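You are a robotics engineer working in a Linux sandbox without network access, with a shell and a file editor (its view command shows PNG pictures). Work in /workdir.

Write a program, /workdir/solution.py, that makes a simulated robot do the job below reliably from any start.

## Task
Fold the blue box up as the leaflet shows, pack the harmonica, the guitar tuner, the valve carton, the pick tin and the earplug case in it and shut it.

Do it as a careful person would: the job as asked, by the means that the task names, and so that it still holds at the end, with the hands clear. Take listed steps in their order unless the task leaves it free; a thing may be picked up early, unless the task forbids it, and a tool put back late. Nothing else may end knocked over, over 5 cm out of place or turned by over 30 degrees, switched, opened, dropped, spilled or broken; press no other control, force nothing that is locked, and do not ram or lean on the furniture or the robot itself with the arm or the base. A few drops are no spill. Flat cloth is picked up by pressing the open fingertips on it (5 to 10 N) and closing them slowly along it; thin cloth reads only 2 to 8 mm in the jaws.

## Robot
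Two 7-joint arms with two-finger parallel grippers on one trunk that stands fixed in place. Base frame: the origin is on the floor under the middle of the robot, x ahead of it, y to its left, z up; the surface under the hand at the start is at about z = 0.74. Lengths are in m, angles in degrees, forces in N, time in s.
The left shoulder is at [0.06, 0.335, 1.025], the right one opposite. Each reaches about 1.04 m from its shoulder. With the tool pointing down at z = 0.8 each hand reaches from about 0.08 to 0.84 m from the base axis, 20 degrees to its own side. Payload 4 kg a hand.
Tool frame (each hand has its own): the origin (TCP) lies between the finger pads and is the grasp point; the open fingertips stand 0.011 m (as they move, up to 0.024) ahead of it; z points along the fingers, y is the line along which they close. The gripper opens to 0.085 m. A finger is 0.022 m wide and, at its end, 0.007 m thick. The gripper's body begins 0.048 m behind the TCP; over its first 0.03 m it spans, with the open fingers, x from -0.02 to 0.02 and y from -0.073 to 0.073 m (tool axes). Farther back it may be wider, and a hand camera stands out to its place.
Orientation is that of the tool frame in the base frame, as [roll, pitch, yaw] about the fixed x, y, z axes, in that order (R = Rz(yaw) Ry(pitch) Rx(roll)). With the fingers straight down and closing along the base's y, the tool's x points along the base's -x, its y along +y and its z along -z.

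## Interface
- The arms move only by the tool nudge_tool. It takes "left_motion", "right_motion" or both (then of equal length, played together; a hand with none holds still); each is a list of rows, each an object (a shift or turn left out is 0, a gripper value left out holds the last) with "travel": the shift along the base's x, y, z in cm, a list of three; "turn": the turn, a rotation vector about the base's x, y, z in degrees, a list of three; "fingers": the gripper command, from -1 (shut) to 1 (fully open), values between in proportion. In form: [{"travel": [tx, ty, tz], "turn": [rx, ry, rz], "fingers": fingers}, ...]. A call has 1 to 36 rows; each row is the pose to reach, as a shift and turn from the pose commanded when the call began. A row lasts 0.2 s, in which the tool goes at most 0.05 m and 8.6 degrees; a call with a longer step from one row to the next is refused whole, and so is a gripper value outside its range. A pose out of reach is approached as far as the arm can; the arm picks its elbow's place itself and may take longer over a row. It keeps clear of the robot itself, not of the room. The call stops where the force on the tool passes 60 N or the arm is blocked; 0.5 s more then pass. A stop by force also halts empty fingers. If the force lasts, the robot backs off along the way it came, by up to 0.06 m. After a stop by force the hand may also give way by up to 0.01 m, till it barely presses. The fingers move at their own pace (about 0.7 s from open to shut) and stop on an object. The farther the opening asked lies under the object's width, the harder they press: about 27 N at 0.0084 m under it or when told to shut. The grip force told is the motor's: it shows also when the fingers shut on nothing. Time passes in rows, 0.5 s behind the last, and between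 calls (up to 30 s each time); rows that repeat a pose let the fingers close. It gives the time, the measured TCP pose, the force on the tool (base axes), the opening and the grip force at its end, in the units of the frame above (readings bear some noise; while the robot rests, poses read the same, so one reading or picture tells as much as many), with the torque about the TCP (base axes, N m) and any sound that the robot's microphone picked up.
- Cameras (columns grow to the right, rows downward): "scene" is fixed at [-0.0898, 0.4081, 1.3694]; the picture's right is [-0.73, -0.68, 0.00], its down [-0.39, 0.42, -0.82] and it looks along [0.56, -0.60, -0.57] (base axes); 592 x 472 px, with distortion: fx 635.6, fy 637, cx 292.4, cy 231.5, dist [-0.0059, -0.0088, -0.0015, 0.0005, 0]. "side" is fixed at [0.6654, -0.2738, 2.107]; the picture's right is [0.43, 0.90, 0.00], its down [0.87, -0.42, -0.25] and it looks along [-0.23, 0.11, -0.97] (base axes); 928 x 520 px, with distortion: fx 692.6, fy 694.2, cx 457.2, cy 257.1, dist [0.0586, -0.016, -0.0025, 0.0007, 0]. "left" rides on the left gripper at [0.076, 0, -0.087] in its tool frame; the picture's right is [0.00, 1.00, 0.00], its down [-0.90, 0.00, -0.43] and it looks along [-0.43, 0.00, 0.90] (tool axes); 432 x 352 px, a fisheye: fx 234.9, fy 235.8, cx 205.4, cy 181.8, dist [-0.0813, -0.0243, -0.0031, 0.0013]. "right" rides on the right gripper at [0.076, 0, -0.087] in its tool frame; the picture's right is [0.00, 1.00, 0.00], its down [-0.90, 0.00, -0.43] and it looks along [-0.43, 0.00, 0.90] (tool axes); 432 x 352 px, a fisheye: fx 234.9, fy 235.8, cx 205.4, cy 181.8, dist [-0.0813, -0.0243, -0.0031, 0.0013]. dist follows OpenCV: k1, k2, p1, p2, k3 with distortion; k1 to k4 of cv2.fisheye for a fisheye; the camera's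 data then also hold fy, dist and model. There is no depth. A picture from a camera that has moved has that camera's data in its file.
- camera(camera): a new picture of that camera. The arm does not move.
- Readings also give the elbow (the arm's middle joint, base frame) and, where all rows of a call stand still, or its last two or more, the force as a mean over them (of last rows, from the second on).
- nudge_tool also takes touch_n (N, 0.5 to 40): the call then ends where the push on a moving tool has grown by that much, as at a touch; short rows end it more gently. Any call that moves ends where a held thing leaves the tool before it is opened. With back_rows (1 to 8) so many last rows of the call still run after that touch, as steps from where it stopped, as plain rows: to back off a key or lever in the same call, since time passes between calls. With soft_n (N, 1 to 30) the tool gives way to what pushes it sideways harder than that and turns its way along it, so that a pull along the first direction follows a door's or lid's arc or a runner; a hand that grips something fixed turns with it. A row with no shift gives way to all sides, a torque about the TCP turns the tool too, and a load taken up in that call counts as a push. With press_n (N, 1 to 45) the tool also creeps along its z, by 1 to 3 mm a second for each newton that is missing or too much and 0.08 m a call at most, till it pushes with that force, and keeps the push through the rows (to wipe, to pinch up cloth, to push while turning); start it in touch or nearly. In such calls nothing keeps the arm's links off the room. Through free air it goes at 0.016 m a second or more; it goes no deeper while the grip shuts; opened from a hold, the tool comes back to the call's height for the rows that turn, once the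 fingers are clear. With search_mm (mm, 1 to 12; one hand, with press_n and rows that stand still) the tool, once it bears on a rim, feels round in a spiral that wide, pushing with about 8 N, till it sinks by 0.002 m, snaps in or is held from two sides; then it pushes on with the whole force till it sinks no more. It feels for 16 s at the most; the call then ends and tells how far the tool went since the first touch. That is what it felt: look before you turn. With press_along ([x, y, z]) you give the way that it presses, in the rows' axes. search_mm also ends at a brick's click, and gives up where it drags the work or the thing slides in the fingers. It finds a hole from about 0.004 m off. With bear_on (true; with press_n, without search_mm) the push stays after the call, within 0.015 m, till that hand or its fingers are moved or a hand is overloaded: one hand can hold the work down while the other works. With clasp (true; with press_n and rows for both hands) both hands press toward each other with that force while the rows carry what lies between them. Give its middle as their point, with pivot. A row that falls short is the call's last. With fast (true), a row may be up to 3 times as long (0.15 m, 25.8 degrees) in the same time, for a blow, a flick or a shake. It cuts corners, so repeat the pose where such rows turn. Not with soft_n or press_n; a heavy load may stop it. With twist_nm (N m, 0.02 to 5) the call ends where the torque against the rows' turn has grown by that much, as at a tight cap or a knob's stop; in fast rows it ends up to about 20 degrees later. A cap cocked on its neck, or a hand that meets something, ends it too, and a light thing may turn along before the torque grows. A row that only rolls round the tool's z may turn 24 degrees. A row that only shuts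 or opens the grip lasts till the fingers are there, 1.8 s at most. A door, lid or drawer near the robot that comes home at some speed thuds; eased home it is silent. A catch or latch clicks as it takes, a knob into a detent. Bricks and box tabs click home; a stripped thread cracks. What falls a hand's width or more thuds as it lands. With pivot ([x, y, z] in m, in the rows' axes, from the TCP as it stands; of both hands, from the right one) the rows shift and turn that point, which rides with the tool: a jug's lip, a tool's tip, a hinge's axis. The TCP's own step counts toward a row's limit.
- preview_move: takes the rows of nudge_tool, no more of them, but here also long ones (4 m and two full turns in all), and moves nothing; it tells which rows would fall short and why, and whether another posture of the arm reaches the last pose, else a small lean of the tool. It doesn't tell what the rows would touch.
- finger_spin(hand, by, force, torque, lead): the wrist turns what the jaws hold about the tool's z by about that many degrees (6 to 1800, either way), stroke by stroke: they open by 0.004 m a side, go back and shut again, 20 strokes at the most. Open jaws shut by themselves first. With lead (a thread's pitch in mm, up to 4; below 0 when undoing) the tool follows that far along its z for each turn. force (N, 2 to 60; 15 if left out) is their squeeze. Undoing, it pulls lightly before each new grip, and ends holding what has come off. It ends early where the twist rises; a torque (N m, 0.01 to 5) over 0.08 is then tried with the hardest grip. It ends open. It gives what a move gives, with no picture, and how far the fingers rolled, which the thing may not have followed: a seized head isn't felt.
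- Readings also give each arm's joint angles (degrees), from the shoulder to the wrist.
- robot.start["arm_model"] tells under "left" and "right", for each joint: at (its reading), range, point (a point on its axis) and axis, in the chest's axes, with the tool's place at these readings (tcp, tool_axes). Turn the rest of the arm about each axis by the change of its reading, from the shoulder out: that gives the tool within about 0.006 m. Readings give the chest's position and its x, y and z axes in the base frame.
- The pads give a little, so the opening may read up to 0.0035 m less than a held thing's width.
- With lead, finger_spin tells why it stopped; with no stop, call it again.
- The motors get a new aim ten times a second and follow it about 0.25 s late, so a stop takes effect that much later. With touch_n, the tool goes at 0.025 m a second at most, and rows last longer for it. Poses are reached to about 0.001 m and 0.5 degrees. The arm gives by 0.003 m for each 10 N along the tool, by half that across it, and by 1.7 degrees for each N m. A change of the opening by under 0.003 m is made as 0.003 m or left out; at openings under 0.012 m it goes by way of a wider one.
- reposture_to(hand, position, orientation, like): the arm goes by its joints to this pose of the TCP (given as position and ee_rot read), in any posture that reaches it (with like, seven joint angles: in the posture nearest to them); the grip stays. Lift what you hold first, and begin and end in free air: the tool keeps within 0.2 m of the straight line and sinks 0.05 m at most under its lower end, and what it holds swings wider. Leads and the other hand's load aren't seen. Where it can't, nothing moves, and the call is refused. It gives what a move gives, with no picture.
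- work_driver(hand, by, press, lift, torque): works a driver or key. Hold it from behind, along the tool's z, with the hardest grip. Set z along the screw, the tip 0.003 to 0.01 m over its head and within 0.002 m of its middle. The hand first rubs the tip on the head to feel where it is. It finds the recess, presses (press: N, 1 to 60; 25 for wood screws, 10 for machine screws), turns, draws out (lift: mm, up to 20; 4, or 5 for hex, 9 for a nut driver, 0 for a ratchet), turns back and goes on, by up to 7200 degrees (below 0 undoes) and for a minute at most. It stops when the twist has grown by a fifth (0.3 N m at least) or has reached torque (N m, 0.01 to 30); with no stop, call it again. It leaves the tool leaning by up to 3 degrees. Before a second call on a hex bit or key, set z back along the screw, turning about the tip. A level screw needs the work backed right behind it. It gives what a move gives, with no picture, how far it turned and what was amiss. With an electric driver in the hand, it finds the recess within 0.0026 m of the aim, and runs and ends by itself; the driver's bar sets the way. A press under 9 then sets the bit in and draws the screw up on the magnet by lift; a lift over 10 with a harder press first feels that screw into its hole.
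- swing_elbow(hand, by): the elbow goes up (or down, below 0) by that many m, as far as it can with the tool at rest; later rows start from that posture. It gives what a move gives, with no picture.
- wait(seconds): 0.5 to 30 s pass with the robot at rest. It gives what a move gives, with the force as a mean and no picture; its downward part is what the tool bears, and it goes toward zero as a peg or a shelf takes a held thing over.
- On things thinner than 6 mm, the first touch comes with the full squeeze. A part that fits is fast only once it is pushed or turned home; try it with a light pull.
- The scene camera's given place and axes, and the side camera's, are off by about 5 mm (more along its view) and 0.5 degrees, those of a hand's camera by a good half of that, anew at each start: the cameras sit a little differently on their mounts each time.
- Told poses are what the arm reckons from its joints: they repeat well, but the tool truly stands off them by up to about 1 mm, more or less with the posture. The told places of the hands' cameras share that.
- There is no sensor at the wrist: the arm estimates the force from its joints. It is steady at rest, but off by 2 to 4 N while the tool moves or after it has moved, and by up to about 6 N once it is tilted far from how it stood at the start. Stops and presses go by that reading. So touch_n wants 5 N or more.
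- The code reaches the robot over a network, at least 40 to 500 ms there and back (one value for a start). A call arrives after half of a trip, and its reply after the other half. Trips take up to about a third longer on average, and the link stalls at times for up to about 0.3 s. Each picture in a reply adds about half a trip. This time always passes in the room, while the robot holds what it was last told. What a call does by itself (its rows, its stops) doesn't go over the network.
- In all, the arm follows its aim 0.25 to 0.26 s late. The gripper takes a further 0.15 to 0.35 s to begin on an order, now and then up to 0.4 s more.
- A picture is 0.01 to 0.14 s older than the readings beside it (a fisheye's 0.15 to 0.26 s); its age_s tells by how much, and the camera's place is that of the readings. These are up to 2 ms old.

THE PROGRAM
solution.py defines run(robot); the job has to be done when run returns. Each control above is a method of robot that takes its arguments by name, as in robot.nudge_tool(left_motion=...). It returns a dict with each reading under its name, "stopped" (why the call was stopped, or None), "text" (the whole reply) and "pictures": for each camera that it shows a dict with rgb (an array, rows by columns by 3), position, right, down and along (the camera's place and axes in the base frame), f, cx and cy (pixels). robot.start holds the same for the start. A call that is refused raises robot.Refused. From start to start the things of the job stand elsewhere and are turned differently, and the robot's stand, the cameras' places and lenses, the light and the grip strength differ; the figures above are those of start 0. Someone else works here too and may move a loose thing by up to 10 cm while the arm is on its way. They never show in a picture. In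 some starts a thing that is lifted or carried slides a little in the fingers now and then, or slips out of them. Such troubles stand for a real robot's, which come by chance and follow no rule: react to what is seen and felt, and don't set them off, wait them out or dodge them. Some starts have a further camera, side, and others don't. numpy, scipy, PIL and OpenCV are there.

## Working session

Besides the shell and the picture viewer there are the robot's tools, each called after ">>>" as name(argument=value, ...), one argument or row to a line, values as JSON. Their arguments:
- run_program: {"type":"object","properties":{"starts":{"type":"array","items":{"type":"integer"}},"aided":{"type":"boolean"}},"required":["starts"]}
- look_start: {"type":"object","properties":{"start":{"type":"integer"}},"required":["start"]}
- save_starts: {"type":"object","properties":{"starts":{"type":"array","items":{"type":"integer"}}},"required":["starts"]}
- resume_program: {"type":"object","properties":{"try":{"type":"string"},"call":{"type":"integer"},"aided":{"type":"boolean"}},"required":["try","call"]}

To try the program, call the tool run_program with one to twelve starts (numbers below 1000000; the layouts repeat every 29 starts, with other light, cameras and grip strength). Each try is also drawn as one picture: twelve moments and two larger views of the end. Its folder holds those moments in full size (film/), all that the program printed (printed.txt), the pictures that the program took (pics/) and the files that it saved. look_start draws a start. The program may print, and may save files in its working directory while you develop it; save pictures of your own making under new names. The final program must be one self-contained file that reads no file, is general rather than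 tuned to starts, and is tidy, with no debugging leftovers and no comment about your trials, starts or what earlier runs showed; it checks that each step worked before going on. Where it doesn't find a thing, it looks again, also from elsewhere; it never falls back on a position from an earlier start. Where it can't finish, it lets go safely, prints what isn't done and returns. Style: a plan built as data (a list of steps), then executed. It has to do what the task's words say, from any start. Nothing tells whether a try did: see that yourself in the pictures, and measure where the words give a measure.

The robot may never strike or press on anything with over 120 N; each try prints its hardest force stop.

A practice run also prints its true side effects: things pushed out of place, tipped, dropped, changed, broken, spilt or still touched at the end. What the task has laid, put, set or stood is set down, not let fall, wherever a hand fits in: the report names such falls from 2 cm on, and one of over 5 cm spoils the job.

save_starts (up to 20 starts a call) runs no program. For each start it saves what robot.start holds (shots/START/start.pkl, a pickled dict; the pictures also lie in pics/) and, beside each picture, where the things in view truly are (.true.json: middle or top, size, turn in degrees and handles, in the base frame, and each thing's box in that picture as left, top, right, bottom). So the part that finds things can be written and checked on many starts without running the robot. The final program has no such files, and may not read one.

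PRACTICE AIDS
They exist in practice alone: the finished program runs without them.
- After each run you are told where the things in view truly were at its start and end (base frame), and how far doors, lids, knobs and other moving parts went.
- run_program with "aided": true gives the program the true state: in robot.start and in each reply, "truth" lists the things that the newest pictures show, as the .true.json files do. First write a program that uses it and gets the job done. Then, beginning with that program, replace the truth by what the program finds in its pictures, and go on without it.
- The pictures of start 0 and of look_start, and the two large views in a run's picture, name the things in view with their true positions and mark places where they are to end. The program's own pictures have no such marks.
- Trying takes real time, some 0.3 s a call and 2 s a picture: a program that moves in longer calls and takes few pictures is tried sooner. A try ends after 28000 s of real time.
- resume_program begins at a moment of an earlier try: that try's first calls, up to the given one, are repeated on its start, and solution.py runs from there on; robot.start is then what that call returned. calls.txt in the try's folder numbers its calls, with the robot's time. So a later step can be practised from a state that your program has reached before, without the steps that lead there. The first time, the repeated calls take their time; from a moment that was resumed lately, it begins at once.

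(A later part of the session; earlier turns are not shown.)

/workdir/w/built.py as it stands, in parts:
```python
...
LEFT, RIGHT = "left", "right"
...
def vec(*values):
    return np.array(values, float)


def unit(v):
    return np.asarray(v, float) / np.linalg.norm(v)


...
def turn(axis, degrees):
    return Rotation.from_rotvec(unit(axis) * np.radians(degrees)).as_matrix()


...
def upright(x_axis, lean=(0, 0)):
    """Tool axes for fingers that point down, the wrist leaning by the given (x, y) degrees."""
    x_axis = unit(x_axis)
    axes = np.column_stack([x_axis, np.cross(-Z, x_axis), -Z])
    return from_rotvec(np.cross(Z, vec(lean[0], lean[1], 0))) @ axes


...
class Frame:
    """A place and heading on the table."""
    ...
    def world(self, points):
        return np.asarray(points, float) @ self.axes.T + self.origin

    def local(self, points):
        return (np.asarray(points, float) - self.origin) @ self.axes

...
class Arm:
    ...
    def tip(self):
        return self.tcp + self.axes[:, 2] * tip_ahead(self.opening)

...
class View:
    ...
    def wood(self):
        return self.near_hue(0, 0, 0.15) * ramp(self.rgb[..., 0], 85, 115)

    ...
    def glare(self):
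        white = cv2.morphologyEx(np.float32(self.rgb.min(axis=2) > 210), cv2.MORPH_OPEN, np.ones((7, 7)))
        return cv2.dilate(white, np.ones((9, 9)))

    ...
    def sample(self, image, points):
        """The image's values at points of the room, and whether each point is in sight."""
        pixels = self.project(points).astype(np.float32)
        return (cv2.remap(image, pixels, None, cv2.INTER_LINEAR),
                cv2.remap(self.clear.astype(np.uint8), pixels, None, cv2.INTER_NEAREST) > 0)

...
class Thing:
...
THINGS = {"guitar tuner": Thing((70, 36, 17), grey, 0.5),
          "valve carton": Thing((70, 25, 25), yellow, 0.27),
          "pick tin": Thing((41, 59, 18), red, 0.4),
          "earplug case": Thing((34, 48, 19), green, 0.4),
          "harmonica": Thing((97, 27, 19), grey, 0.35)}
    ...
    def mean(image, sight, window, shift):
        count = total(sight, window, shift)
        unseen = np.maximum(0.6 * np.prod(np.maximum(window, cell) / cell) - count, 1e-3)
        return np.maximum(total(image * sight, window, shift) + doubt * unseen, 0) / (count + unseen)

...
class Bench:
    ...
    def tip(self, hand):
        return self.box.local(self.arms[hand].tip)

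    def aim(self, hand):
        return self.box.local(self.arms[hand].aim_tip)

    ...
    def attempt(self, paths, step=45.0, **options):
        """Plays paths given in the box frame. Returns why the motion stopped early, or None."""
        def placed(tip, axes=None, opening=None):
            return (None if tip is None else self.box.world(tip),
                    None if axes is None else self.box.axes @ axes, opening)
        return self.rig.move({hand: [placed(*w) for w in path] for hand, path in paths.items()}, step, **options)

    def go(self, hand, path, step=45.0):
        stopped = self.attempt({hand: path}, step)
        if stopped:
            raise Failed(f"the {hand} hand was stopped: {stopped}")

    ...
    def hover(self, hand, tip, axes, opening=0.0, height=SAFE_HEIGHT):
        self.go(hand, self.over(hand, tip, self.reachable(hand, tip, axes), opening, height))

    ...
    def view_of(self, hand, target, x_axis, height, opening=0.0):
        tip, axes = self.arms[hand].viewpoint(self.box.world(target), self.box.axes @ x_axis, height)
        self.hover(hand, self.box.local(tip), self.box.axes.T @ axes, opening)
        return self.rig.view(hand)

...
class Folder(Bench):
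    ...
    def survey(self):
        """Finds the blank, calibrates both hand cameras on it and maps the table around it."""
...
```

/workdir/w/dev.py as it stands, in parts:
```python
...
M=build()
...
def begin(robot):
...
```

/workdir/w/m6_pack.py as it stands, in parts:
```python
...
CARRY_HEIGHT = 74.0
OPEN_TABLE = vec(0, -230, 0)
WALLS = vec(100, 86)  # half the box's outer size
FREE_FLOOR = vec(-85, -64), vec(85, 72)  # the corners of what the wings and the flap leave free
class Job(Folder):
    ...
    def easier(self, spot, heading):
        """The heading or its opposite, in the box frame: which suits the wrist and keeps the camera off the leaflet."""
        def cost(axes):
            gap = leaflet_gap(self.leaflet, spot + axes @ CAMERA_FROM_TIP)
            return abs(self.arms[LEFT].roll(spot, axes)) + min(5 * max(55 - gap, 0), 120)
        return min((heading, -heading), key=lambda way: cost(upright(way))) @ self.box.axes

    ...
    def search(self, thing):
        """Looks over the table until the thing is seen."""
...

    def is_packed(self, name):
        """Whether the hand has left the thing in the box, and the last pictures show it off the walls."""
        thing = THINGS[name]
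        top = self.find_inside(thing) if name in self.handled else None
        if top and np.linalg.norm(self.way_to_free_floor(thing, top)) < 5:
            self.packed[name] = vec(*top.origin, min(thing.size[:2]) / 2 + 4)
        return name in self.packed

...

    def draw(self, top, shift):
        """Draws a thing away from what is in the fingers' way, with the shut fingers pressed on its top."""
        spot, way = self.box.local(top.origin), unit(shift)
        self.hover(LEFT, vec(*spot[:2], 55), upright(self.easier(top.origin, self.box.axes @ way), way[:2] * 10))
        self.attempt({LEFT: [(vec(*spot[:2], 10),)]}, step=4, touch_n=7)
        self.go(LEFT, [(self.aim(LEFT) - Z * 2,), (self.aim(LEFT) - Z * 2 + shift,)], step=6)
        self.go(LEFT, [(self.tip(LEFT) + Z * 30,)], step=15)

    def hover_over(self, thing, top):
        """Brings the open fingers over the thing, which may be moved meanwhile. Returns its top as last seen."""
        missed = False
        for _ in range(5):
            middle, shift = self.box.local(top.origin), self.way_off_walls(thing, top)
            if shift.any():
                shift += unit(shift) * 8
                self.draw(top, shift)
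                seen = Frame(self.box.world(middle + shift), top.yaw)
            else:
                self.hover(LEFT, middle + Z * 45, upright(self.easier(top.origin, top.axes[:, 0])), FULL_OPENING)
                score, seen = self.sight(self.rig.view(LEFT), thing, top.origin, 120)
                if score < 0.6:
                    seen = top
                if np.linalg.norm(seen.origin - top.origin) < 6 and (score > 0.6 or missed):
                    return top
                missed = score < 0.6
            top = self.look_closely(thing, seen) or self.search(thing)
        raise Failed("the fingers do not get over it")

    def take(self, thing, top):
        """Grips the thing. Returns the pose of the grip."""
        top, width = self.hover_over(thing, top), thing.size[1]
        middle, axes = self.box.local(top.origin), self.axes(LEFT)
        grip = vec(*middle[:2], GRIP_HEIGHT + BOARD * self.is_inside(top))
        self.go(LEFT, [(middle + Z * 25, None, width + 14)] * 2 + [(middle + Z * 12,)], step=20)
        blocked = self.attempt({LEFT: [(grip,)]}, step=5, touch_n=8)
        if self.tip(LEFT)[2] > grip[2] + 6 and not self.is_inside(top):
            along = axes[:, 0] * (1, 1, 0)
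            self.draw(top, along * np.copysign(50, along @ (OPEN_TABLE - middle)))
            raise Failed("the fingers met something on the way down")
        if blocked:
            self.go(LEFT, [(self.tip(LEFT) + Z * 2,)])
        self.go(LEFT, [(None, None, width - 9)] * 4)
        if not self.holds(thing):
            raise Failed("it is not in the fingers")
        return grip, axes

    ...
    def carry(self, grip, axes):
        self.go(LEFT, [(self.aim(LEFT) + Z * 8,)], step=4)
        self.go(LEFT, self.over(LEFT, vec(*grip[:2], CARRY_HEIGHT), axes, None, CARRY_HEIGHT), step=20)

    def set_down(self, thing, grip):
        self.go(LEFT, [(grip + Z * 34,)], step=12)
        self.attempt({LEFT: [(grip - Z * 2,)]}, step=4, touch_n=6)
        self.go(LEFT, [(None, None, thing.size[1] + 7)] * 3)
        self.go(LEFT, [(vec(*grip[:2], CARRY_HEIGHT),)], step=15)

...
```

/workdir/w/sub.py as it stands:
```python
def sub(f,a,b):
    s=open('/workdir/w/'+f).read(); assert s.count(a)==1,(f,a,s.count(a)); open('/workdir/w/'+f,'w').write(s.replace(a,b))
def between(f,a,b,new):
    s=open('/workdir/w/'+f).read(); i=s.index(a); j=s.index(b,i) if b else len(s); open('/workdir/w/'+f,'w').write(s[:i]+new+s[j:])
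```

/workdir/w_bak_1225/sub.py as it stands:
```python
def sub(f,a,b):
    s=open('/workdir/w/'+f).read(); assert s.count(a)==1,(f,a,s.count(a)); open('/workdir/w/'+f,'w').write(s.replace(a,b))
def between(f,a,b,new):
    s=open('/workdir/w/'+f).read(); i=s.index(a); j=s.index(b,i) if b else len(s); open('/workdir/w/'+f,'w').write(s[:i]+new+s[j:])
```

```bash
cd /workdir/w; python - <<'E'
from sub import sub,between
between('m6_pack.py',"    def draw(self, top, shift):","    def hover_over",'''    def draw(self, top, shift):
        """Draws a thing along with the shut fingers pressed on its top: slowly and leaning back, or it would tip."""
        spot, way = self.box.local(top.origin)[:2], unit(shift)[:2]
        axes = upright(self.easier(top.origin, self.box.axes @ shift), -3 * way)
        self.hover(LEFT, vec(*spot + 8 * way, 56), axes)
        self.attempt({LEFT: [(vec(*spot + way, 34),), (vec(*spot + way, 10),)]}, step=4, touch_n=7)
        self.go(LEFT, [(self.aim(LEFT) - Z * 1.5,), (self.aim(LEFT) - Z * 1.5 + shift,)], step=3)
        self.go(LEFT, [(self.tip(LEFT) + Z * 30,)], step=15)

''')
sub('m6_pack.py','''            along = axes[:, 0] * (1, 1, 0)
            self.draw(top, along * np.copysign(50, along @ (OPEN_TABLE - middle)))
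''','''            self.draw(top, self.way_to_bare_table(thing, top))
''')
sub('m6_pack.py',"OPEN_TABLE = vec(0, -230, 0)\n","")
sub('m6_pack.py','''    def is_packed(self, name):''','''    def way_to_bare_table(self, thing, top):
        """Looks at a thing that is hemmed in. Returns the shift that leaves the most room around it."""
        view = self.view_of(LEFT, self.box.local(top.origin), self.easier(top.origin, top.axes[:, 0]), 260)
        bare, halves = np.maximum(view.wood(), view.glare()), thing.size[:2] / 2 + (6, 24)
        around = top.world(np.dstack(np.meshgrid(*np.linspace(-halves, halves, 21).T, -thing.size[2])))
        return max((turn(Z, angle) @ X * 45 for angle in range(0, 360, 30)),
                   key=lambda shift: np.prod(view.sample(bare, around + self.box.axes @ shift), axis=0).mean())

    def is_packed(self, name):''')
E
python -c "import dev"; cat > /workdir/solution.py <<'E'
import sys; sys.path.insert(0,'/workdir/w')
from dev import *
import dev
def run(robot):
    s,j,label=begin(robot); s.verbose=False
    dev.print=lambda *a,**k:None
    j.survey(); L=M.LEFT
    def truth(n):
        t=s.T[n]; return M.Frame(np.array(t['centre'])*1000+M.Z*10,t['yaw'])
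    for a,b,ang in (('earplug case','harmonica',25),('valve carton','pick tin',0)):
        A,B=M.THINGS[a],M.THINGS[b]
        tb=j.search(B); tb=j.hover_over(B,tb)
        ta=j.search(A); grip,axes=j.take(A,ta)
        side=np.sign(tb.local(ta.origin)[1])
        goal=j.box.local(tb.world(M.vec(0,side*(A.size[1]/2+B.size[1]/2+17),0)))
        h=j.easier(tb.origin,M.turn(M.Z,ang)@tb.axes[:,0])
        g=M.vec(*goal[:2],4); j.carry(g,M.upright(h)); j.set_down(A,g)
        t=j.search(A); j.draw(t,(tb.axes[:,1]@j.box.axes)*-side*12)
        for k in range(3):
            try:
                t=j.search(A); before=truth(a); print(a,'rel',truth(b).local(before.origin).round())
                grip,axes=j.take(A,t); print('taken'); j.set_down(A,grip); break
            except M.Failed as e:
                j.hover(L,j.tip(L)+M.Z*100,j.axes(L)); j.rig.view(L); print(e,before.local(truth(a).origin).round())
E
```

```text
(no output)
```

>>> run_program(
  starts=[214,91],
  aided=true,
)

```text
start 214: the program ran to its end; ended at 349 s after 189 calls; force stops 0; side effects: none; picture: runs/082_start214/film.png
truly, at the start (base frame, m): blue box middle [0.478, -0.213, 0.741], turned -172.0 degrees; harmonica middle [0.437, 0.082, 0.749], turned -44.0 degrees; blue box inside top [0.478, -0.215, 0.743], turned -172.0 degrees; guitar tuner middle [0.562, 0.113, 0.748], turned -98.0 degrees; valve carton middle [0.672, 0.093, 0.752], turned 95.0 degrees; pick tin middle [0.61, 0.215, 0.749], turned 142.0 degrees; earplug case middle [0.49, 0.196, 0.749], turned -110.0 degrees; blue box left side middle [0.6, -0.197, 0.741], turned to 0.0 degrees (shut 90.0, open 0.0); blue box front wall middle [0.463, -0.106, 0.741], turned to -0.0 degrees (shut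 90.0, open 0.0); blue box back wall middle [0.492, -0.32, 0.741], turned to -0.0 degrees (shut 90.0, open 0.0); blue box wall top middle [0.46, -0.076, 0.741], turned to -0.0 degrees (shut 90.0, open 0.0); blue box left front ear middle [0.586, -0.09, 0.741], turned to -0.0 degrees (shut 90.0, open 0.0); blue box left back ear middle [0.614, -0.304, 0.741], turned to 0.0 degrees (shut 90.0, open 0.0); folded orange t-shirt middle [0.513, 0.44, 0.771], turned -89.0 degrees; blue box right side middle [0.355, -0.229, 0.741], turned to 0.0 degrees (shut 90.0, open 0.0); blue box inner wall middle [0.456, -0.047, 0.741], turned to -0.0 degrees (shut 90.0, open 0.0)
truly, at the end (base frame, m): blue box middle [0.478, -0.213, 0.741], turned -172.0 degrees; harmonica middle [0.437, 0.08, 0.749], turned -45.0 degrees; blue box inside top [0.478, -0.215, 0.743], turned -172.0 degrees; guitar tuner middle [0.562, 0.113, 0.748], turned -98.0 degrees; valve carton middle [0.677, 0.174, 0.752], turned -128.0 degrees; pick tin middle [0.61, 0.216, 0.749], turned 142.0 degrees; earplug case middle [0.51, 0.093, 0.749], turned -108.0 degrees; orange t-shirt middle [0.765, 0.394, 0.778], its own corners (two of the hem, then the upper outer ends) [[0.753, 0.375, 0.745], [0.762, 0.427, 0.746], [0.736, 0.483, 0.745], [0.826, 0.345, 0.745]], the middle of its top edge [0.758, 0.42, 0.813], 18% lying open; card tray middle [0.765, 0.405, 0.762], turned -90.0 degrees; blue box lid flap middle [0.518, -0.52, 0.741], turned to 0.0 degrees (shut 90.0, open 0.0); blue box lid middle [0.505, -0.423, 0.741], turned to 0.0 degrees (shut 90.0, open 0.0); blue box left front ear middle [0.586, -0.09, 0.741], turned to -0.0 degrees (shut 90.0, open 0.0); blue box right lid wing middle [0.394, -0.441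, 0.741], turned to 0.0 degrees (shut 90.0, open 0.0); blue box left lid wing middle [0.617, -0.411, 0.741], turned to 0.0 degrees (shut 90.0, open 0.0); blue box back wall middle [0.492, -0.32, 0.741], turned to -0.0 degrees (shut 90.0, open 0.0); folded orange t-shirt middle [0.513, 0.44, 0.771], turned -89.0 degrees
truly, parts that move: blue box left side turns from 90 (shut) to 0 (open) degrees: 0 at the start, 0 to 0 on the way, 0 at the end; blue box front wall turns from 90 (shut) to 0 (open) degrees: -0 at the start, -0 to -0 on the way, -0 at the end; blue box back wall turns from 90 (shut) to 0 (open) degrees: -0 at the start, -0 to -0 on the way, -0 at the end; blue box wall top turns from 90 (shut) to 0 (open) degrees: -0 at the start, -0 to -0 on the way, -0 at the end; blue box left front ear turns from 90 (shut) to 0 (open) degrees: -0 at the start, -0 to -0 on the way, -0 at the end; blue box left back ear turns from 90 (shut) to 0 (open) degrees: 0 at the start, 0 to 0 on the way, 0 at the end; blue box right side turns from 90 (shut) to 0 (open) degrees: 0 at the start, 0 to 0 on the way, 0 at the end; blue box inner wall turns from 90 (shut) to 0 (open) degrees: -0 at the start, -0 to -0 on the way, -0 at the end
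earplug case rel [ 1. 44.  0.]
the fingers met something on the way down [ 3. 46.  0.]
earplug case rel [42. 61.  0.]
taken
valve carton rel [-48.   2.   3.]
the fingers met something on the way down [-9. 30.  0.]
valve carton rel [-78.  -8.   3.]
taken

start 91: the program ran to its end; ended at 371 s after 195 calls; force stops 0; side effects: none; picture: runs/082_start91/film.png
truly, at the start (base frame, m): blue box middle [0.447, -0.155, 0.741], turned 160.0 degrees; harmonica middle [0.464, 0.22, 0.749], turned -112.0 degrees; blue box inside top [0.447, -0.157, 0.743], turned 160.0 degrees; guitar tuner middle [0.714, 0.23, 0.748], turned -170.0 degrees; valve carton middle [0.425, 0.341, 0.752], turned 114.0 degrees; pick tin middle [0.356, 0.138, 0.749], turned 169.0 degrees; earplug case middle [0.643, 0.299, 0.749], turned -119.0 degrees; blue box left front ear middle [0.599, -0.096, 0.741], turned to -0.0 degrees (shut 90.0, open 0.0); blue box front wall middle [0.484, -0.053, 0.741], turned to -0.0 degrees (shut 90.0, open 0.0); blue box wall top middle [0.494, -0.025, 0.741], turned to -0.0 degrees (shut 90.0, open 0.0); blue box inner wall middle [0.504, 0.002, 0.741], turned to -0.0 degrees (shut 90.0, open 0.0); blue box left side middle [0.563, -0.197, 0.741], turned to 0.0 degrees (shut 90.0, open 0.0); box leaflet middle [0.779, -0.057, 0.873], turned -73.0 degrees; blue box right front ear middle [0.368, -0.012, 0.741], turned to -0.0 degrees (shut 90.0, open 0.0); blue box left back ear middle [0.526, -0.298, 0.741], turned to 0.0 degrees (shut 90.0, open 0.0); blue box back wall middle [0.41, -0.257, 0.741], turned to -0.0 degrees (shut 90.0, open 0.0)
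truly, at the end (base frame, m): blue box middle [0.447, -0.155, 0.741], turned 160.0 degrees; harmonica middle [0.464, 0.22, 0.749], turned -112.0 degrees; blue box inside top [0.447, -0.157, 0.743], turned 160.0 degrees; guitar tuner middle [0.714, 0.23, 0.748], turned -170.0 degrees; valve carton middle [0.421, 0.122, 0.752], turned 78.0 degrees; pick tin middle [0.355, 0.138, 0.749], turned 169.0 degrees; earplug case middle [0.532, 0.171, 0.749], turned -177.0 degrees; blue box right front ear middle [0.368, -0.012, 0.741], turned to -0.0 degrees (shut 90.0, open 0.0); blue box inner wall middle [0.504, 0.002, 0.741], turned to -0.0 degrees (shut 90.0, open 0.0); blue box wall top middle [0.494, -0.025, 0.741], turned to -0.0 degrees (shut 90.0, open 0.0); blue box front wall middle [0.484, -0.053, 0.741], turned to -0.0 degrees (shut 90.0, open 0.0); blue box right side middle [0.331, -0.113, 0.741], turned to 0.0 degrees (shut 90.0, open 0.0); blue box lid flap middle [0.342, -0.447, 0.741], turned to 0.0 degrees (shut 90.0, open 0.0); blue box lid middle [0.376, -0.354, 0.741], turned to -0.0 degrees (shut 90.0, open 0.0); blue box right lid wing middle [0.269, -0.319, 0.741], turned to 0.0 degrees (shut 90.0, open 0.0); blue box left front ear middle [0.599, -0.096, 0.741], turned to -0.0 degrees (shut 90.0, open 0.0)
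truly, parts that move: blue box left front ear turns from 90 (shut) to 0 (open) degrees: -0 at the start, -0 to -0 on the way, -0 at the end; blue box front wall turns from 90 (shut) to 0 (open) degrees: -0 at the start, -0 to -0 on the way, -0 at the end; blue box wall top turns from 90 (shut) to 0 (open) degrees: -0 at the start, -0 to -0 on the way, -0 at the end; blue box inner wall turns from 90 (shut) to 0 (open) degrees: -0 at the start, -0 to -0 on the way, -0 at the end; blue box left side turns from 90 (shut) to 0 (open) degrees: 0 at the start, 0 to 0 on the way, 0 at the end; blue box right front ear turns from 90 (shut) to 0 (open) degrees: -0 at the start, -0 to -0 on the way, -0 at the end; blue box left back ear turns from 90 (shut) to 0 (open) degrees: 0 at the start, 0 to 0 on the way, 0 at the end; blue box back wall turns from 90 (shut) to 0 (open) degrees: -0 at the start, -0 to -0 on the way, -0 at the end
earplug case rel [-1. 43.  0.]
the fingers met something on the way down [-26.  36.   0.]
earplug case rel [20. 81.  0.]
taken
valve carton rel [-49.   2.   3.]
the fingers met something on the way down [ -2. -19.   0.]
valve carton rel [-68.   4.   3.]
taken
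```

```bash
cd /workdir/w; python -c "import dev"; awk 'length>120' built.py | wc -l; python -m pyflakes built.py 2>&1 | head; cp built.py ../solution.py; cp built.py sol_083.py
```

```text
0
python3.13: No module named pyflakes
```

>>> run_program(
  starts=[215,216,217,218,219,220,221,222,223,224,225,226],
)

```text
start 215: the program ran to its end; ended at 1210 s after 512 calls; force stops 0; side effects: none; picture: runs/083_start215/film.png
truly, at the start (base frame, m): blue box middle [0.462, -0.188, 0.741], turned 168.0 degrees; harmonica middle [0.353, 0.102, 0.749], turned -70.0 degrees; blue box inside top [0.462, -0.19, 0.743], turned 168.0 degrees; guitar tuner middle [0.584, 0.087, 0.748], turned -11.0 degrees; valve carton middle [0.462, 0.259, 0.752], turned -59.0 degrees; pick tin middle [0.493, 0.107, 0.749], turned 121.0 degrees; earplug case middle [0.339, 0.341, 0.749], turned -156.0 degrees; orange t-shirt middle [0.665, 0.495, 0.778], its own corners (two of the hem, then the upper outer ends) [[0.653, 0.476, 0.745], [0.662, 0.527, 0.746], [0.635, 0.583, 0.745], [0.726, 0.445, 0.745]], the middle of its top edge [0.658, 0.52, 0.813], 18% lying open; blue box front wall middle [0.484, -0.082, 0.741], turned to -0.0 degrees (shut 90.0, open 0.0); folded orange t-shirt middle [0.413, 0.54, 0.771], turned -89.0 degrees; blue box wall top middle [0.49, -0.053, 0.741], turned to -0.0 degrees (shut 90.0, open 0.0); blue box right front ear middle [0.364, -0.058, 0.741], turned to -0.0 degrees (shut 90.0, open 0.0); blue box inner wall middle [0.496, -0.024, 0.741], turned to -0.0 degrees (shut 90.0, open 0.0); blue box right side middle [0.342, -0.163, 0.741], turned to 0.0 degrees (shut 90.0, open 0.0); folded orange t-shirt middle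 [0.423, 0.545, 0.75], turned -91.0 degrees; card tray middle [0.665, 0.505, 0.762], turned -90.0 degrees
truly, at the end (base frame, m): blue box middle [0.472, -0.111, 0.741], turned -177.0 degrees; harmonica middle [0.472, -0.161, 0.752], turned 3.0 degrees; blue box inside top [0.472, -0.113, 0.743], turned -177.0 degrees; guitar tuner middle [0.495, -0.092, 0.751], turned -88.0 degrees; valve carton middle [0.447, -0.093, 0.755], turned -87.0 degrees; pick tin middle [0.409, -0.111, 0.752], turned 93.0 degrees; earplug case middle [0.533, -0.106, 0.752], turned -88.0 degrees; blue box wall top middle [0.468, -0.033, 0.795], turned to 90.0 degrees (shut 90.0, open 0.0); blue box front wall middle [0.467, -0.03, 0.768], turned to 89.5 degrees (shut 90.0, open 0.0); blue box lid flap middle [0.468, -0.041, 0.772], turned to 86.0 degrees (shut 90.0, open 0.0); blue box inner wall middle [0.468, -0.036, 0.768], turned to 90.5 degrees (shut 90.0, open 0.0); blue box lid middle [0.472, -0.118, 0.794], turned to 92.5 degrees (shut 90.0, open 0.0); blue box right front ear middle [0.4, -0.037, 0.768], turned to 89.6 degrees (shut 90.0, open 0.0); blue box left front ear middle [0.535, -0.029, 0.768], turned to 89.6 degrees (shut 90.0, open 0.0); blue box back wall middle [0.476, -0.194, 0.768], turned to 87.7 degrees (shut 90.0, open 0.0); blue box right back ear middle [0.409, -0.193, 0.768], turned to 89.5 degrees (shut 90.0, open 0.0)
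truly, parts that move: blue box front wall turns from 90 (shut) to 0 (open) degrees: -0 at the start, -0.2 to 90.5 on the way, 89.5 at the end; blue box wall top turns from 90 (shut) to 0 (open) degrees: -0 at the start, -0 to 95.1 on the way, 90 at the end; blue box right front ear turns from 90 (shut) to 0 (open) degrees: -0 at the start, -27.9 to 147.4 on the way, 89.6 at the end; blue box inner wall turns from 90 (shut) to 0 (open) degrees: -0 at the start, -0 to 154.9 on the way, 90.5 at the end; blue box right side turns from 90 (shut) to 0 (open) degrees: 0 at the start, 0 to 146.7 on the way, 89.7 at the end; blue box left front ear turns from 90 (shut) to 0 (open) degrees: -0 at the start, -27.3 to 146 on the way, 89.6 at the end; blue box left side turns from 90 (shut) to 0 (open) degrees: 0 at the start, 0 to 146 on the way, 89.7 at the end; blue box back wall turns from 90 (shut) to 0 (open) degrees: -0 at the start, -0.4 to 90.4 on the way, 87.7 at the end
The box is folded, packed and shut.

start 216: the program ran to its end; ended at 1308 s after 527 calls; force stops 0; side effects: none; picture: runs/083_start216/film.png
truly, at the start (base frame, m): blue box middle [0.442, -0.162, 0.741], turned 171.0 degrees; harmonica middle [0.631, 0.104, 0.749], turned 159.0 degrees; blue box inside top [0.441, -0.164, 0.743], turned 171.0 degrees; guitar tuner middle [0.524, 0.186, 0.748], turned 63.0 degrees; valve carton middle [0.574, 0.323, 0.752], turned -36.0 degrees; pick tin middle [0.414, 0.341, 0.749], turned -168.0 degrees; earplug case middle [0.323, 0.21, 0.749], turned 84.0 degrees; blue box front wall middle [0.459, -0.056, 0.741], turned to -0.0 degrees (shut 90.0, open 0.0); blue box wall top middle [0.464, -0.026, 0.741], turned to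 -0.0 degrees (shut 90.0, open 0.0); blue box inner wall middle [0.469, 0.003, 0.741], turned to -0.0 degrees (shut 90.0, open 0.0); folded orange t-shirt middle [0.463, 0.54, 0.771], turned -89.0 degrees; blue box right front ear middle [0.338, -0.036, 0.741], turned to -0.0 degrees (shut 90.0, open 0.0); blue box right side middle [0.32, -0.142, 0.741], turned to -0.0 degrees (shut 90.0, open 0.0); blue box left front ear middle [0.58, -0.076, 0.741], turned to -0.0 degrees (shut 90.0, open 0.0); blue box left side middle [0.563, -0.183, 0.741], turned to 0.0 degrees (shut 90.0, open 0.0); blue box back wall middle [0.424, -0.269, 0.741], turned to -0.0 degrees (shut 90.0, open 0.0)
truly, at the end (base frame, m): blue box middle [0.472, -0.128, 0.741], turned -177.0 degrees; harmonica middle [0.475, -0.179, 0.752], turned -177.0 degrees; blue box inside top [0.472, -0.13, 0.743], turned -177.0 degrees; guitar tuner middle [0.495, -0.108, 0.751], turned 94.0 degrees; valve carton middle [0.448, -0.113, 0.755], turned -87.0 degrees; pick tin middle [0.41, -0.13, 0.752], turned -87.0 degrees; earplug case middle [0.533, -0.124, 0.752], turned 93.0 degrees; blue box wall top middle [0.467, -0.05, 0.795], turned to 89.7 degrees (shut 90.0, open 0.0); blue box front wall middle [0.467, -0.046, 0.768], turned to 89.5 degrees (shut 90.0, open 0.0); blue box inner wall middle [0.467, -0.053, 0.768], turned to 90.8 degrees (shut 90.0, open 0.0); blue box lid flap middle [0.468, -0.057, 0.771], turned to 85.5 degrees (shut 90.0, open 0.0); blue box lid middle [0.472, -0.135, 0.794], turned to 93.0 degrees (shut 90.0, open 0.0); blue box right front ear middle [0.4, -0.054, 0.768], turned to 89.6 degrees (shut 90.0, open 0.0); blue box left front ear middle [0.534, -0.046, 0.768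], turned to 89.6 degrees (shut 90.0, open 0.0); blue box back wall middle [0.477, -0.211, 0.768], turned to 87.7 degrees (shut 90.0, open 0.0); blue box right back ear middle [0.409, -0.21, 0.768], turned to 89.5 degrees (shut 90.0, open 0.0)
truly, parts that move: blue box front wall turns from 90 (shut) to 0 (open) degrees: -0 at the start, -0.2 to 90.5 on the way, 89.5 at the end; blue box wall top turns from 90 (shut) to 0 (open) degrees: -0 at the start, -0 to 95 on the way, 89.7 at the end; blue box inner wall turns from 90 (shut) to 0 (open) degrees: -0 at the start, -0 to 154.9 on the way, 90.8 at the end; blue box right front ear turns from 90 (shut) to 0 (open) degrees: -0 at the start, -27.9 to 148.5 on the way, 89.6 at the end; blue box right side turns from 90 (shut) to 0 (open) degrees: -0 at the start, -0 to 146.7 on the way, 89.6 at the end; blue box left front ear turns from 90 (shut) to 0 (open) degrees: -0 at the start, -27.9 to 148 on the way, 89.6 at the end; blue box left side turns from 90 (shut) to 0 (open) degrees: 0 at the start, 0 to 146.6 on the way, 89.7 at the end; blue box back wall turns from 90 (shut) to 0 (open) degrees: -0 at the start, -0.6 to 90.4 on the way, 87.7 at the end
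pack the guitar tuner: the left hand was stopped: stopped in row 15 (left hand): the held thing left the tool; the commanded pose is now the measured one; it is not seen in its place
The box is folded, packed and shut.

start 217: the program ran to its end; ended at 1210 s after 521 calls; force stops 0; side effects: none; picture: runs/083_start217/film.png
truly, at the start (base frame, m): blue box middle [0.398, -0.215, 0.741], turned -155.0 degrees; harmonica middle [0.313, 0.054, 0.749], turned 176.0 degrees; blue box inside top [0.399, -0.217, 0.743], turned -155.0 degrees; guitar tuner middle [0.578, 0.119, 0.748], turned -63.0 degrees; valve carton middle [0.429, 0.05, 0.752], turned 146.0 degrees; pick tin middle [0.517, 0.024, 0.749], turned 87.0 degrees; earplug case middle [0.384, 0.274, 0.749], turned -109.0 degrees; blue box left back ear middle [0.555, -0.26, 0.741], turned to 0.0 degrees (shut 90.0, open 0.0); blue box back wall middle [0.444, -0.313, 0.741], turned to -0.0 degrees (shut 90.0, open 0.0); box leaflet middle [0.705, -0.285, 0.873], turned -77.0 degrees; blue box left side middle [0.51, -0.163, 0.741], turned to 0.0 degrees (shut 90.0, open 0.0); orange t-shirt middle [0.615, 0.395, 0.778], its own corners (two of the hem, then the upper outer ends) [[0.603, 0.376, 0.745], [0.612, 0.427, 0.746], [0.585, 0.483, 0.745], [0.676, 0.345, 0.745]], the middle of its top edge [0.608, 0.42, 0.813], 18% lying open; blue box left lid wing middle [0.591, -0.362, 0.741], turned to 0.0 degrees (shut 90.0, open 0.0); blue box lid middle [0.488, -0.406, 0.741], turned to 0.0 degrees (shut 90.0, open 0.0); blue box left front ear middle [0.464, -0.066, 0.741], turned to -0.0 degrees (shut 90.0, open 0.0); blue box front wall middle [0.352, -0.117, 0.741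], turned to -0.0 degrees (shut 90.0, open 0.0)
truly, at the end (base frame, m): blue box middle [0.426, -0.18, 0.741], turned -177.0 degrees; harmonica middle [0.426, -0.229, 0.752], turned -177.0 degrees; blue box inside top [0.426, -0.181, 0.743], turned -177.0 degrees; guitar tuner middle [0.451, -0.16, 0.751], turned -87.0 degrees; valve carton middle [0.403, -0.163, 0.755], turned 93.0 degrees; pick tin middle [0.364, -0.181, 0.752], turned 93.0 degrees; earplug case middle [0.488, -0.175, 0.752], turned -87.0 degrees; blue box wall top middle [0.422, -0.101, 0.794], turned to 90.6 degrees (shut 90.0, open 0.0); blue box front wall middle [0.422, -0.098, 0.768], turned to 89.5 degrees (shut 90.0, open 0.0); blue box inner wall middle [0.423, -0.105, 0.768], turned to 89.9 degrees (shut 90.0, open 0.0); blue box lid flap middle [0.423, -0.109, 0.77], turned to 85.3 degrees (shut 90.0, open 0.0); blue box lid middle [0.427, -0.187, 0.793], turned to 93.2 degrees (shut 90.0, open 0.0); blue box right front ear middle [0.355, -0.105, 0.768], turned to 89.6 degrees (shut 90.0, open 0.0); blue box left front ear middle [0.49, -0.098, 0.768], turned to 89.6 degrees (shut 90.0, open 0.0); blue box back wall middle [0.43, -0.262, 0.768], turned to 87.7 degrees (shut 90.0, open 0.0); blue box right back ear middle [0.363, -0.261, 0.768], turned to 89.5 degrees (shut 90.0, open 0.0)
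truly, parts that move: blue box left back ear turns from 90 (shut) to 0 (open) degrees: 0 at the start, -27.9 to 147.4 on the way, 89.5 at the end; blue box back wall turns from 90 (shut) to 0 (open) degrees: -0 at the start, -0.5 to 90.3 on the way, 87.7 at the end; blue box left side turns from 90 (shut) to 0 (open) degrees: 0 at the start, 0 to 146.8 on the way, 89.7 at the end; blue box left lid wing turns from 90 (shut) to 0 (open) degrees: 0 at the start, 0 to 165.6 on the way, 98.8 at the end; blue box lid turns from 90 (shut) to 0 (open) degrees: 0 at the start, -0.2 to 93.2 on the way, 93.2 at the end; blue box left front ear turns from 90 (shut) to 0 (open) degrees: -0 at the start, -27.9 to 147.5 on the way, 89.6 at the end; blue box front wall turns from 90 (shut) to 0 (open) degrees: -0 at the start, -0.2 to 90.6 on the way, 89.5 at the end; blue box right back ear turns from 90 (shut) to 0 (open) degrees: 0 at the start, -21.4 to 147.9 on the way, 89.5 at the end
The box is folded, packed and shut.

start 218: the program ran to its end; ended at 1181 s after 514 calls; force stops 0; side effects: none; picture: runs/083_start218/film.png
truly, at the start (base frame, m): blue box middle [0.429, -0.157, 0.741], turned -167.0 degrees; harmonica middle [0.366, 0.258, 0.749], turned 119.0 degrees; blue box inside top [0.429, -0.159, 0.743], turned -167.0 degrees; guitar tuner middle [0.539, 0.185, 0.748], turned 169.0 degrees; valve carton middle [0.5, 0.083, 0.752], turned 87.0 degrees; pick tin middle [0.645, 0.105, 0.749], turned -171.0 degrees; earplug case middle [0.508, 0.301, 0.749], turned -174.0 degrees; blue box left side middle [0.549, -0.13, 0.741], turned to 0.0 degrees (shut 90.0, open 0.0); folded orange t-shirt middle [0.463, 0.54, 0.771],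 turned -89.0 degrees; blue box left front ear middle [0.525, -0.025, 0.741], turned to -0.0 degrees (shut 90.0, open 0.0); blue box left back ear middle [0.572, -0.235, 0.741], turned to 0.0 degrees (shut 90.0, open 0.0); folded orange t-shirt middle [0.473, 0.545, 0.75], turned -91.0 degrees; blue box front wall middle [0.405, -0.052, 0.741], turned to -0.0 degrees (shut 90.0, open 0.0); orange t-shirt middle [0.715, 0.495, 0.778], its own corners (two of the hem, then the upper outer ends) [[0.703, 0.476, 0.745], [0.712, 0.527, 0.746], [0.685, 0.583, 0.745], [0.776, 0.445, 0.745]], the middle of its top edge [0.708, 0.52, 0.813], 18% lying open; blue box back wall middle [0.452, -0.263, 0.741], turned to -0.0 degrees (shut 90.0, open 0.0); blue box wall top middle [0.398, -0.023, 0.741], turned to -0.0 degrees (shut 90.0, open 0.0)
truly, at the end (base frame, m): blue box middle [0.474, -0.123, 0.741], turned -177.0 degrees; harmonica middle [0.472, -0.175, 0.752], turned -178.0 degrees; blue box inside top [0.474, -0.125, 0.743], turned -177.0 degrees; guitar tuner middle [0.496, -0.105, 0.751], turned 92.0 degrees; valve carton middle [0.448, -0.107, 0.755], turned 93.0 degrees; pick tin middle [0.415, -0.126, 0.752], turned -87.0 degrees; earplug case middle [0.533, -0.119, 0.752], turned -87.0 degrees; blue box wall top middle [0.47, -0.045, 0.795], turned to 89.6 degrees (shut 90.0, open 0.0); blue box front wall middle [0.47, -0.042, 0.768], turned to 89.5 degrees (shut 90.0, open 0.0); blue box inner wall middle [0.47, -0.048, 0.768], turned to 90.8 degrees (shut 90.0, open 0.0); blue box lid middle [0.474, -0.13, 0.793], turned to 93.2 degrees (shut 90.0, open 0.0); blue box lid flap middle [0.47, -0.053, 0.77], turned to 85.2 degrees (shut 90.0, open 0.0);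 blue box right front ear middle [0.402, -0.048, 0.768], turned to 89.6 degrees (shut 90.0, open 0.0); blue box left front ear middle [0.537, -0.042, 0.768], turned to 89.6 degrees (shut 90.0, open 0.0); blue box back wall middle [0.478, -0.206, 0.768], turned to 87.7 degrees (shut 90.0, open 0.0); blue box left back ear middle [0.545, -0.198, 0.768], turned to 89.5 degrees (shut 90.0, open 0.0)
truly, parts that move: blue box left side turns from 90 (shut) to 0 (open) degrees: 0 at the start, 0 to 145.6 on the way, 89.6 at the end; blue box left front ear turns from 90 (shut) to 0 (open) degrees: -0 at the start, -26.1 to 145.4 on the way, 89.6 at the end; blue box left back ear turns from 90 (shut) to 0 (open) degrees: 0 at the start, -26.1 to 148 on the way, 89.5 at the end; blue box front wall turns from 90 (shut) to 0 (open) degrees: -0 at the start, -0.2 to 90.5 on the way, 89.5 at the end; blue box back wall turns from 90 (shut) to 0 (open) degrees: -0 at the start, -0.6 to 90.5 on the way, 87.7 at the end; blue box wall top turns from 90 (shut) to 0 (open) degrees: -0 at the start, -0 to 95 on the way, 89.6 at the end; blue box inner wall turns from 90 (shut) to 0 (open) degrees: -0 at the start, -0 to 154.5 on the way, 90.8 at the end; blue box left lid wing turns from 90 (shut) to 0 (open) degrees: 0 at the start, 0 to 164 on the way, 97.8 at the end
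The box is folded, packed and shut.

start 219: the program ran to its end; ended at 1343 s after 517 calls; force stops 0; side effects: none; picture: runs/083_start219/film.png
truly, at the start (base frame, m): blue box middle [0.452, -0.142, 0.741], turned 174.0 degrees; harmonica middle [0.365, 0.084, 0.749], turned -163.0 degrees; blue box inside top [0.452, -0.143, 0.743], turned 174.0 degrees; guitar tuner middle [0.367, 0.184, 0.748], turned 153.0 degrees; valve carton middle [0.613, 0.078, 0.752], turned -66.0 degrees; pick tin middle [0.542, 0.18, 0.749], turned 6.0 degrees; earplug case middle [0.411, 0.296, 0.749], turned -144.0 degrees; folded orange t-shirt middle [0.413, 0.49, 0.771], turned -89.0 degrees; orange t-shirt middle [0.665, 0.444, 0.778], its own corners (two of the hem, then the upper outer ends) [[0.653, 0.425, 0.745], [0.662, 0.477, 0.746], [0.636, 0.533, 0.745], [0.726, 0.395, 0.745]], the middle of its top edge [0.658, 0.47, 0.813], 18% lying open; folded orange t-shirt middle [0.423, 0.494, 0.75], turned -91.0 degrees; blue box left side middle [0.575, -0.154, 0.741], turned to 0.0 degrees (shut 90.0, open 0.0); box leaflet middle [0.718, -0.233, 0.873], turned -91.0 degrees; card tray middle [0.665, 0.455, 0.762], turned -90.0 degrees; blue box left front ear middle [0.585, -0.046, 0.741], turned to -0.0 degrees (shut 90.0, open 0.0); blue box front wall middle [0.463, -0.034, 0.741], turned to -0.0 degrees (shut 90.0, open 0.0); blue box left back ear middle [0.564, -0.261, 0.741], turned to 0.0 degrees (shut 90.0, open 0.0)
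truly, at the end (base frame, m): blue box middle [0.457, -0.155, 0.741], turned -178.0 degrees; harmonica middle [0.461, -0.207, 0.752], turned -178.0 degrees; blue box inside top [0.457, -0.157, 0.743], turned -178.0 degrees; guitar tuner middle [0.482, -0.137, 0.751], turned 92.0 degrees; valve carton middle [0.434, -0.139, 0.755], turned -88.0 degrees; pick tin middle [0.395, -0.156, 0.752], turned 92.0 degrees; earplug case middle [0.518, -0.152, 0.752], turned -88.0 degrees; blue box wall top middle [0.453, -0.077, 0.795], turned to 89.6 degrees (shut 90.0, open 0.0); blue box front wall middle [0.453, -0.074, 0.768], turned to 89.5 degrees (shut 90.0, open 0.0); blue box inner wall middle [0.453, -0.08, 0.768], turned to 90.9 degrees (shut 90.0, open 0.0); blue box lid flap middle [0.454, -0.085, 0.769], turned to 85.0 degrees (shut 90.0, open 0.0); blue box lid middle [0.457, -0.163, 0.793], turned to 93.4 degrees (shut 90.0, open 0.0); blue box right front ear middle [0.386, -0.08, 0.768], turned to 89.6 degrees (shut 90.0, open 0.0); blue box left front ear middle [0.521, -0.074, 0.768], turned to 89.6 degrees (shut 90.0, open 0.0); blue box back wall middle [0.46, -0.238, 0.768], turned to 87.7 degrees (shut 90.0, open 0.0); blue box right back ear middle [0.393, -0.237, 0.768], turned to 89.5 degrees (shut 90.0, open 0.0)
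truly, parts that move: blue box left side turns from 90 (shut) to 0 (open) degrees: 0 at the start, 0 to 146.7 on the way, 89.6 at the end; blue box left front ear turns from 90 (shut) to 0 (open) degrees: -0 at the start, -27.9 to 148.9 on the way, 89.6 at the end; blue box front wall turns from 90 (shut) to 0 (open) degrees: -0 at the start, -0.2 to 90.5 on the way, 89.5 at the end; blue box left back ear turns from 90 (shut) to 0 (open) degrees: 0 at the start, -27.9 to 147.2 on the way, 89.6 at the end; blue box wall top turns from 90 (shut) to 0 (open) degrees: -0 at the start, -0 to 95 on the way, 89.6 at the end; blue box back wall turns from 90 (shut) to 0 (open) degrees: -0 at the start, -0.4 to 90.4 on the way, 87.7 at the end; blue box inner wall turns from 90 (shut) to 0 (open) degrees: -0 at the start, -0 to 154.9 on the way, 90.9 at the end; blue box right side turns from 90 (shut) to 0 (open) degrees: 0 at the start, 0 to 147.3 on the way, 89.8 at the end
The box is folded, packed and shut.

start 220: the program ran to its end; ended at 1272 s after 526 calls; force stops 0; side effects: none; picture: runs/083_start220/film.png
truly, at the start (base frame, m): blue box middle [0.524, -0.175, 0.741], turned 172.0 degrees; harmonica middle [0.729, 0.127, 0.749], turned -72.0 degrees; blue box inside top [0.523, -0.177, 0.743], turned 172.0 degrees; guitar tuner middle [0.643, 0.092, 0.748], turned -102.0 degrees; valve carton middle [0.462, 0.356, 0.752], turned -144.0 degrees; pick tin middle [0.46, 0.219, 0.749], turned -109.0 degrees; earplug case middle [0.564, 0.316, 0.749], turned -141.0 degrees; blue box right side middle [0.402, -0.158, 0.741], turned to 0.0 degrees (shut 90.0, open 0.0); blue box right front ear middle [0.418, -0.051, 0.741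], turned to -0.0 degrees (shut 90.0, open 0.0); blue box front wall middle [0.539, -0.068, 0.741], turned to -0.0 degrees (shut 90.0, open 0.0); blue box wall top middle [0.544, -0.039, 0.741], turned to -0.0 degrees (shut 90.0, open 0.0); blue box right back ear middle [0.386, -0.264, 0.741], turned to 0.0 degrees (shut 90.0, open 0.0); blue box inner wall middle [0.548, -0.01, 0.741], turned to -0.0 degrees (shut 90.0, open 0.0); blue box back wall middle [0.508, -0.283, 0.741], turned to -0.0 degrees (shut 90.0, open 0.0); blue box left side middle [0.646, -0.193, 0.741], turned to 0.0 degrees (shut 90.0, open 0.0); folded orange t-shirt middle [0.513, 0.541, 0.771], turned -89.0 degrees
truly, at the end (base frame, m): blue box middle [0.472, -0.122, 0.741], turned -177.0 degrees; harmonica middle [0.475, -0.172, 0.752], turned 3.0 degrees; blue box inside top [0.472, -0.124, 0.743], turned -177.0 degrees; guitar tuner middle [0.497, -0.103, 0.751], turned -88.0 degrees; valve carton middle [0.449, -0.107, 0.755], turned 93.0 degrees; blue box wall top middle [0.468, -0.044, 0.795], turned to 89.8 degrees (shut 90.0, open 0.0); blue box front wall middle [0.468, -0.04, 0.768], turned to 89.5 degrees (shut 90.0, open 0.0); blue box inner wall middle [0.468, -0.047, 0.768], turned to 90.6 degrees (shut 90.0, open 0.0); blue box lid flap middle [0.468, -0.051, 0.77], turned to 85.3 degrees (shut 90.0, open 0.0); blue box lid middle [0.472, -0.129, 0.793], turned to 93.1 degrees (shut 90.0, open 0.0); blue box right front ear middle [0.401, -0.047, 0.768], turned to 89.6 degrees (shut 90.0, open 0.0); blue box left front ear middle [0.535, -0.04, 0.768], turned to 89.6 degrees (shut 90.0, open 0.0); blue box back wall middle [0.476, -0.205, 0.768], turned to 87.7 degrees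 (shut 90.0, open 0.0); blue box right back ear middle [0.409, -0.204, 0.768], turned to 89.5 degrees (shut 90.0, open 0.0); blue box left back ear middle [0.543, -0.197, 0.768], turned to 89.5 degrees (shut 90.0, open 0.0); blue box right lid wing middle [0.383, -0.131, 0.773], turned to 98.7 degrees (shut 90.0, open 0.0)
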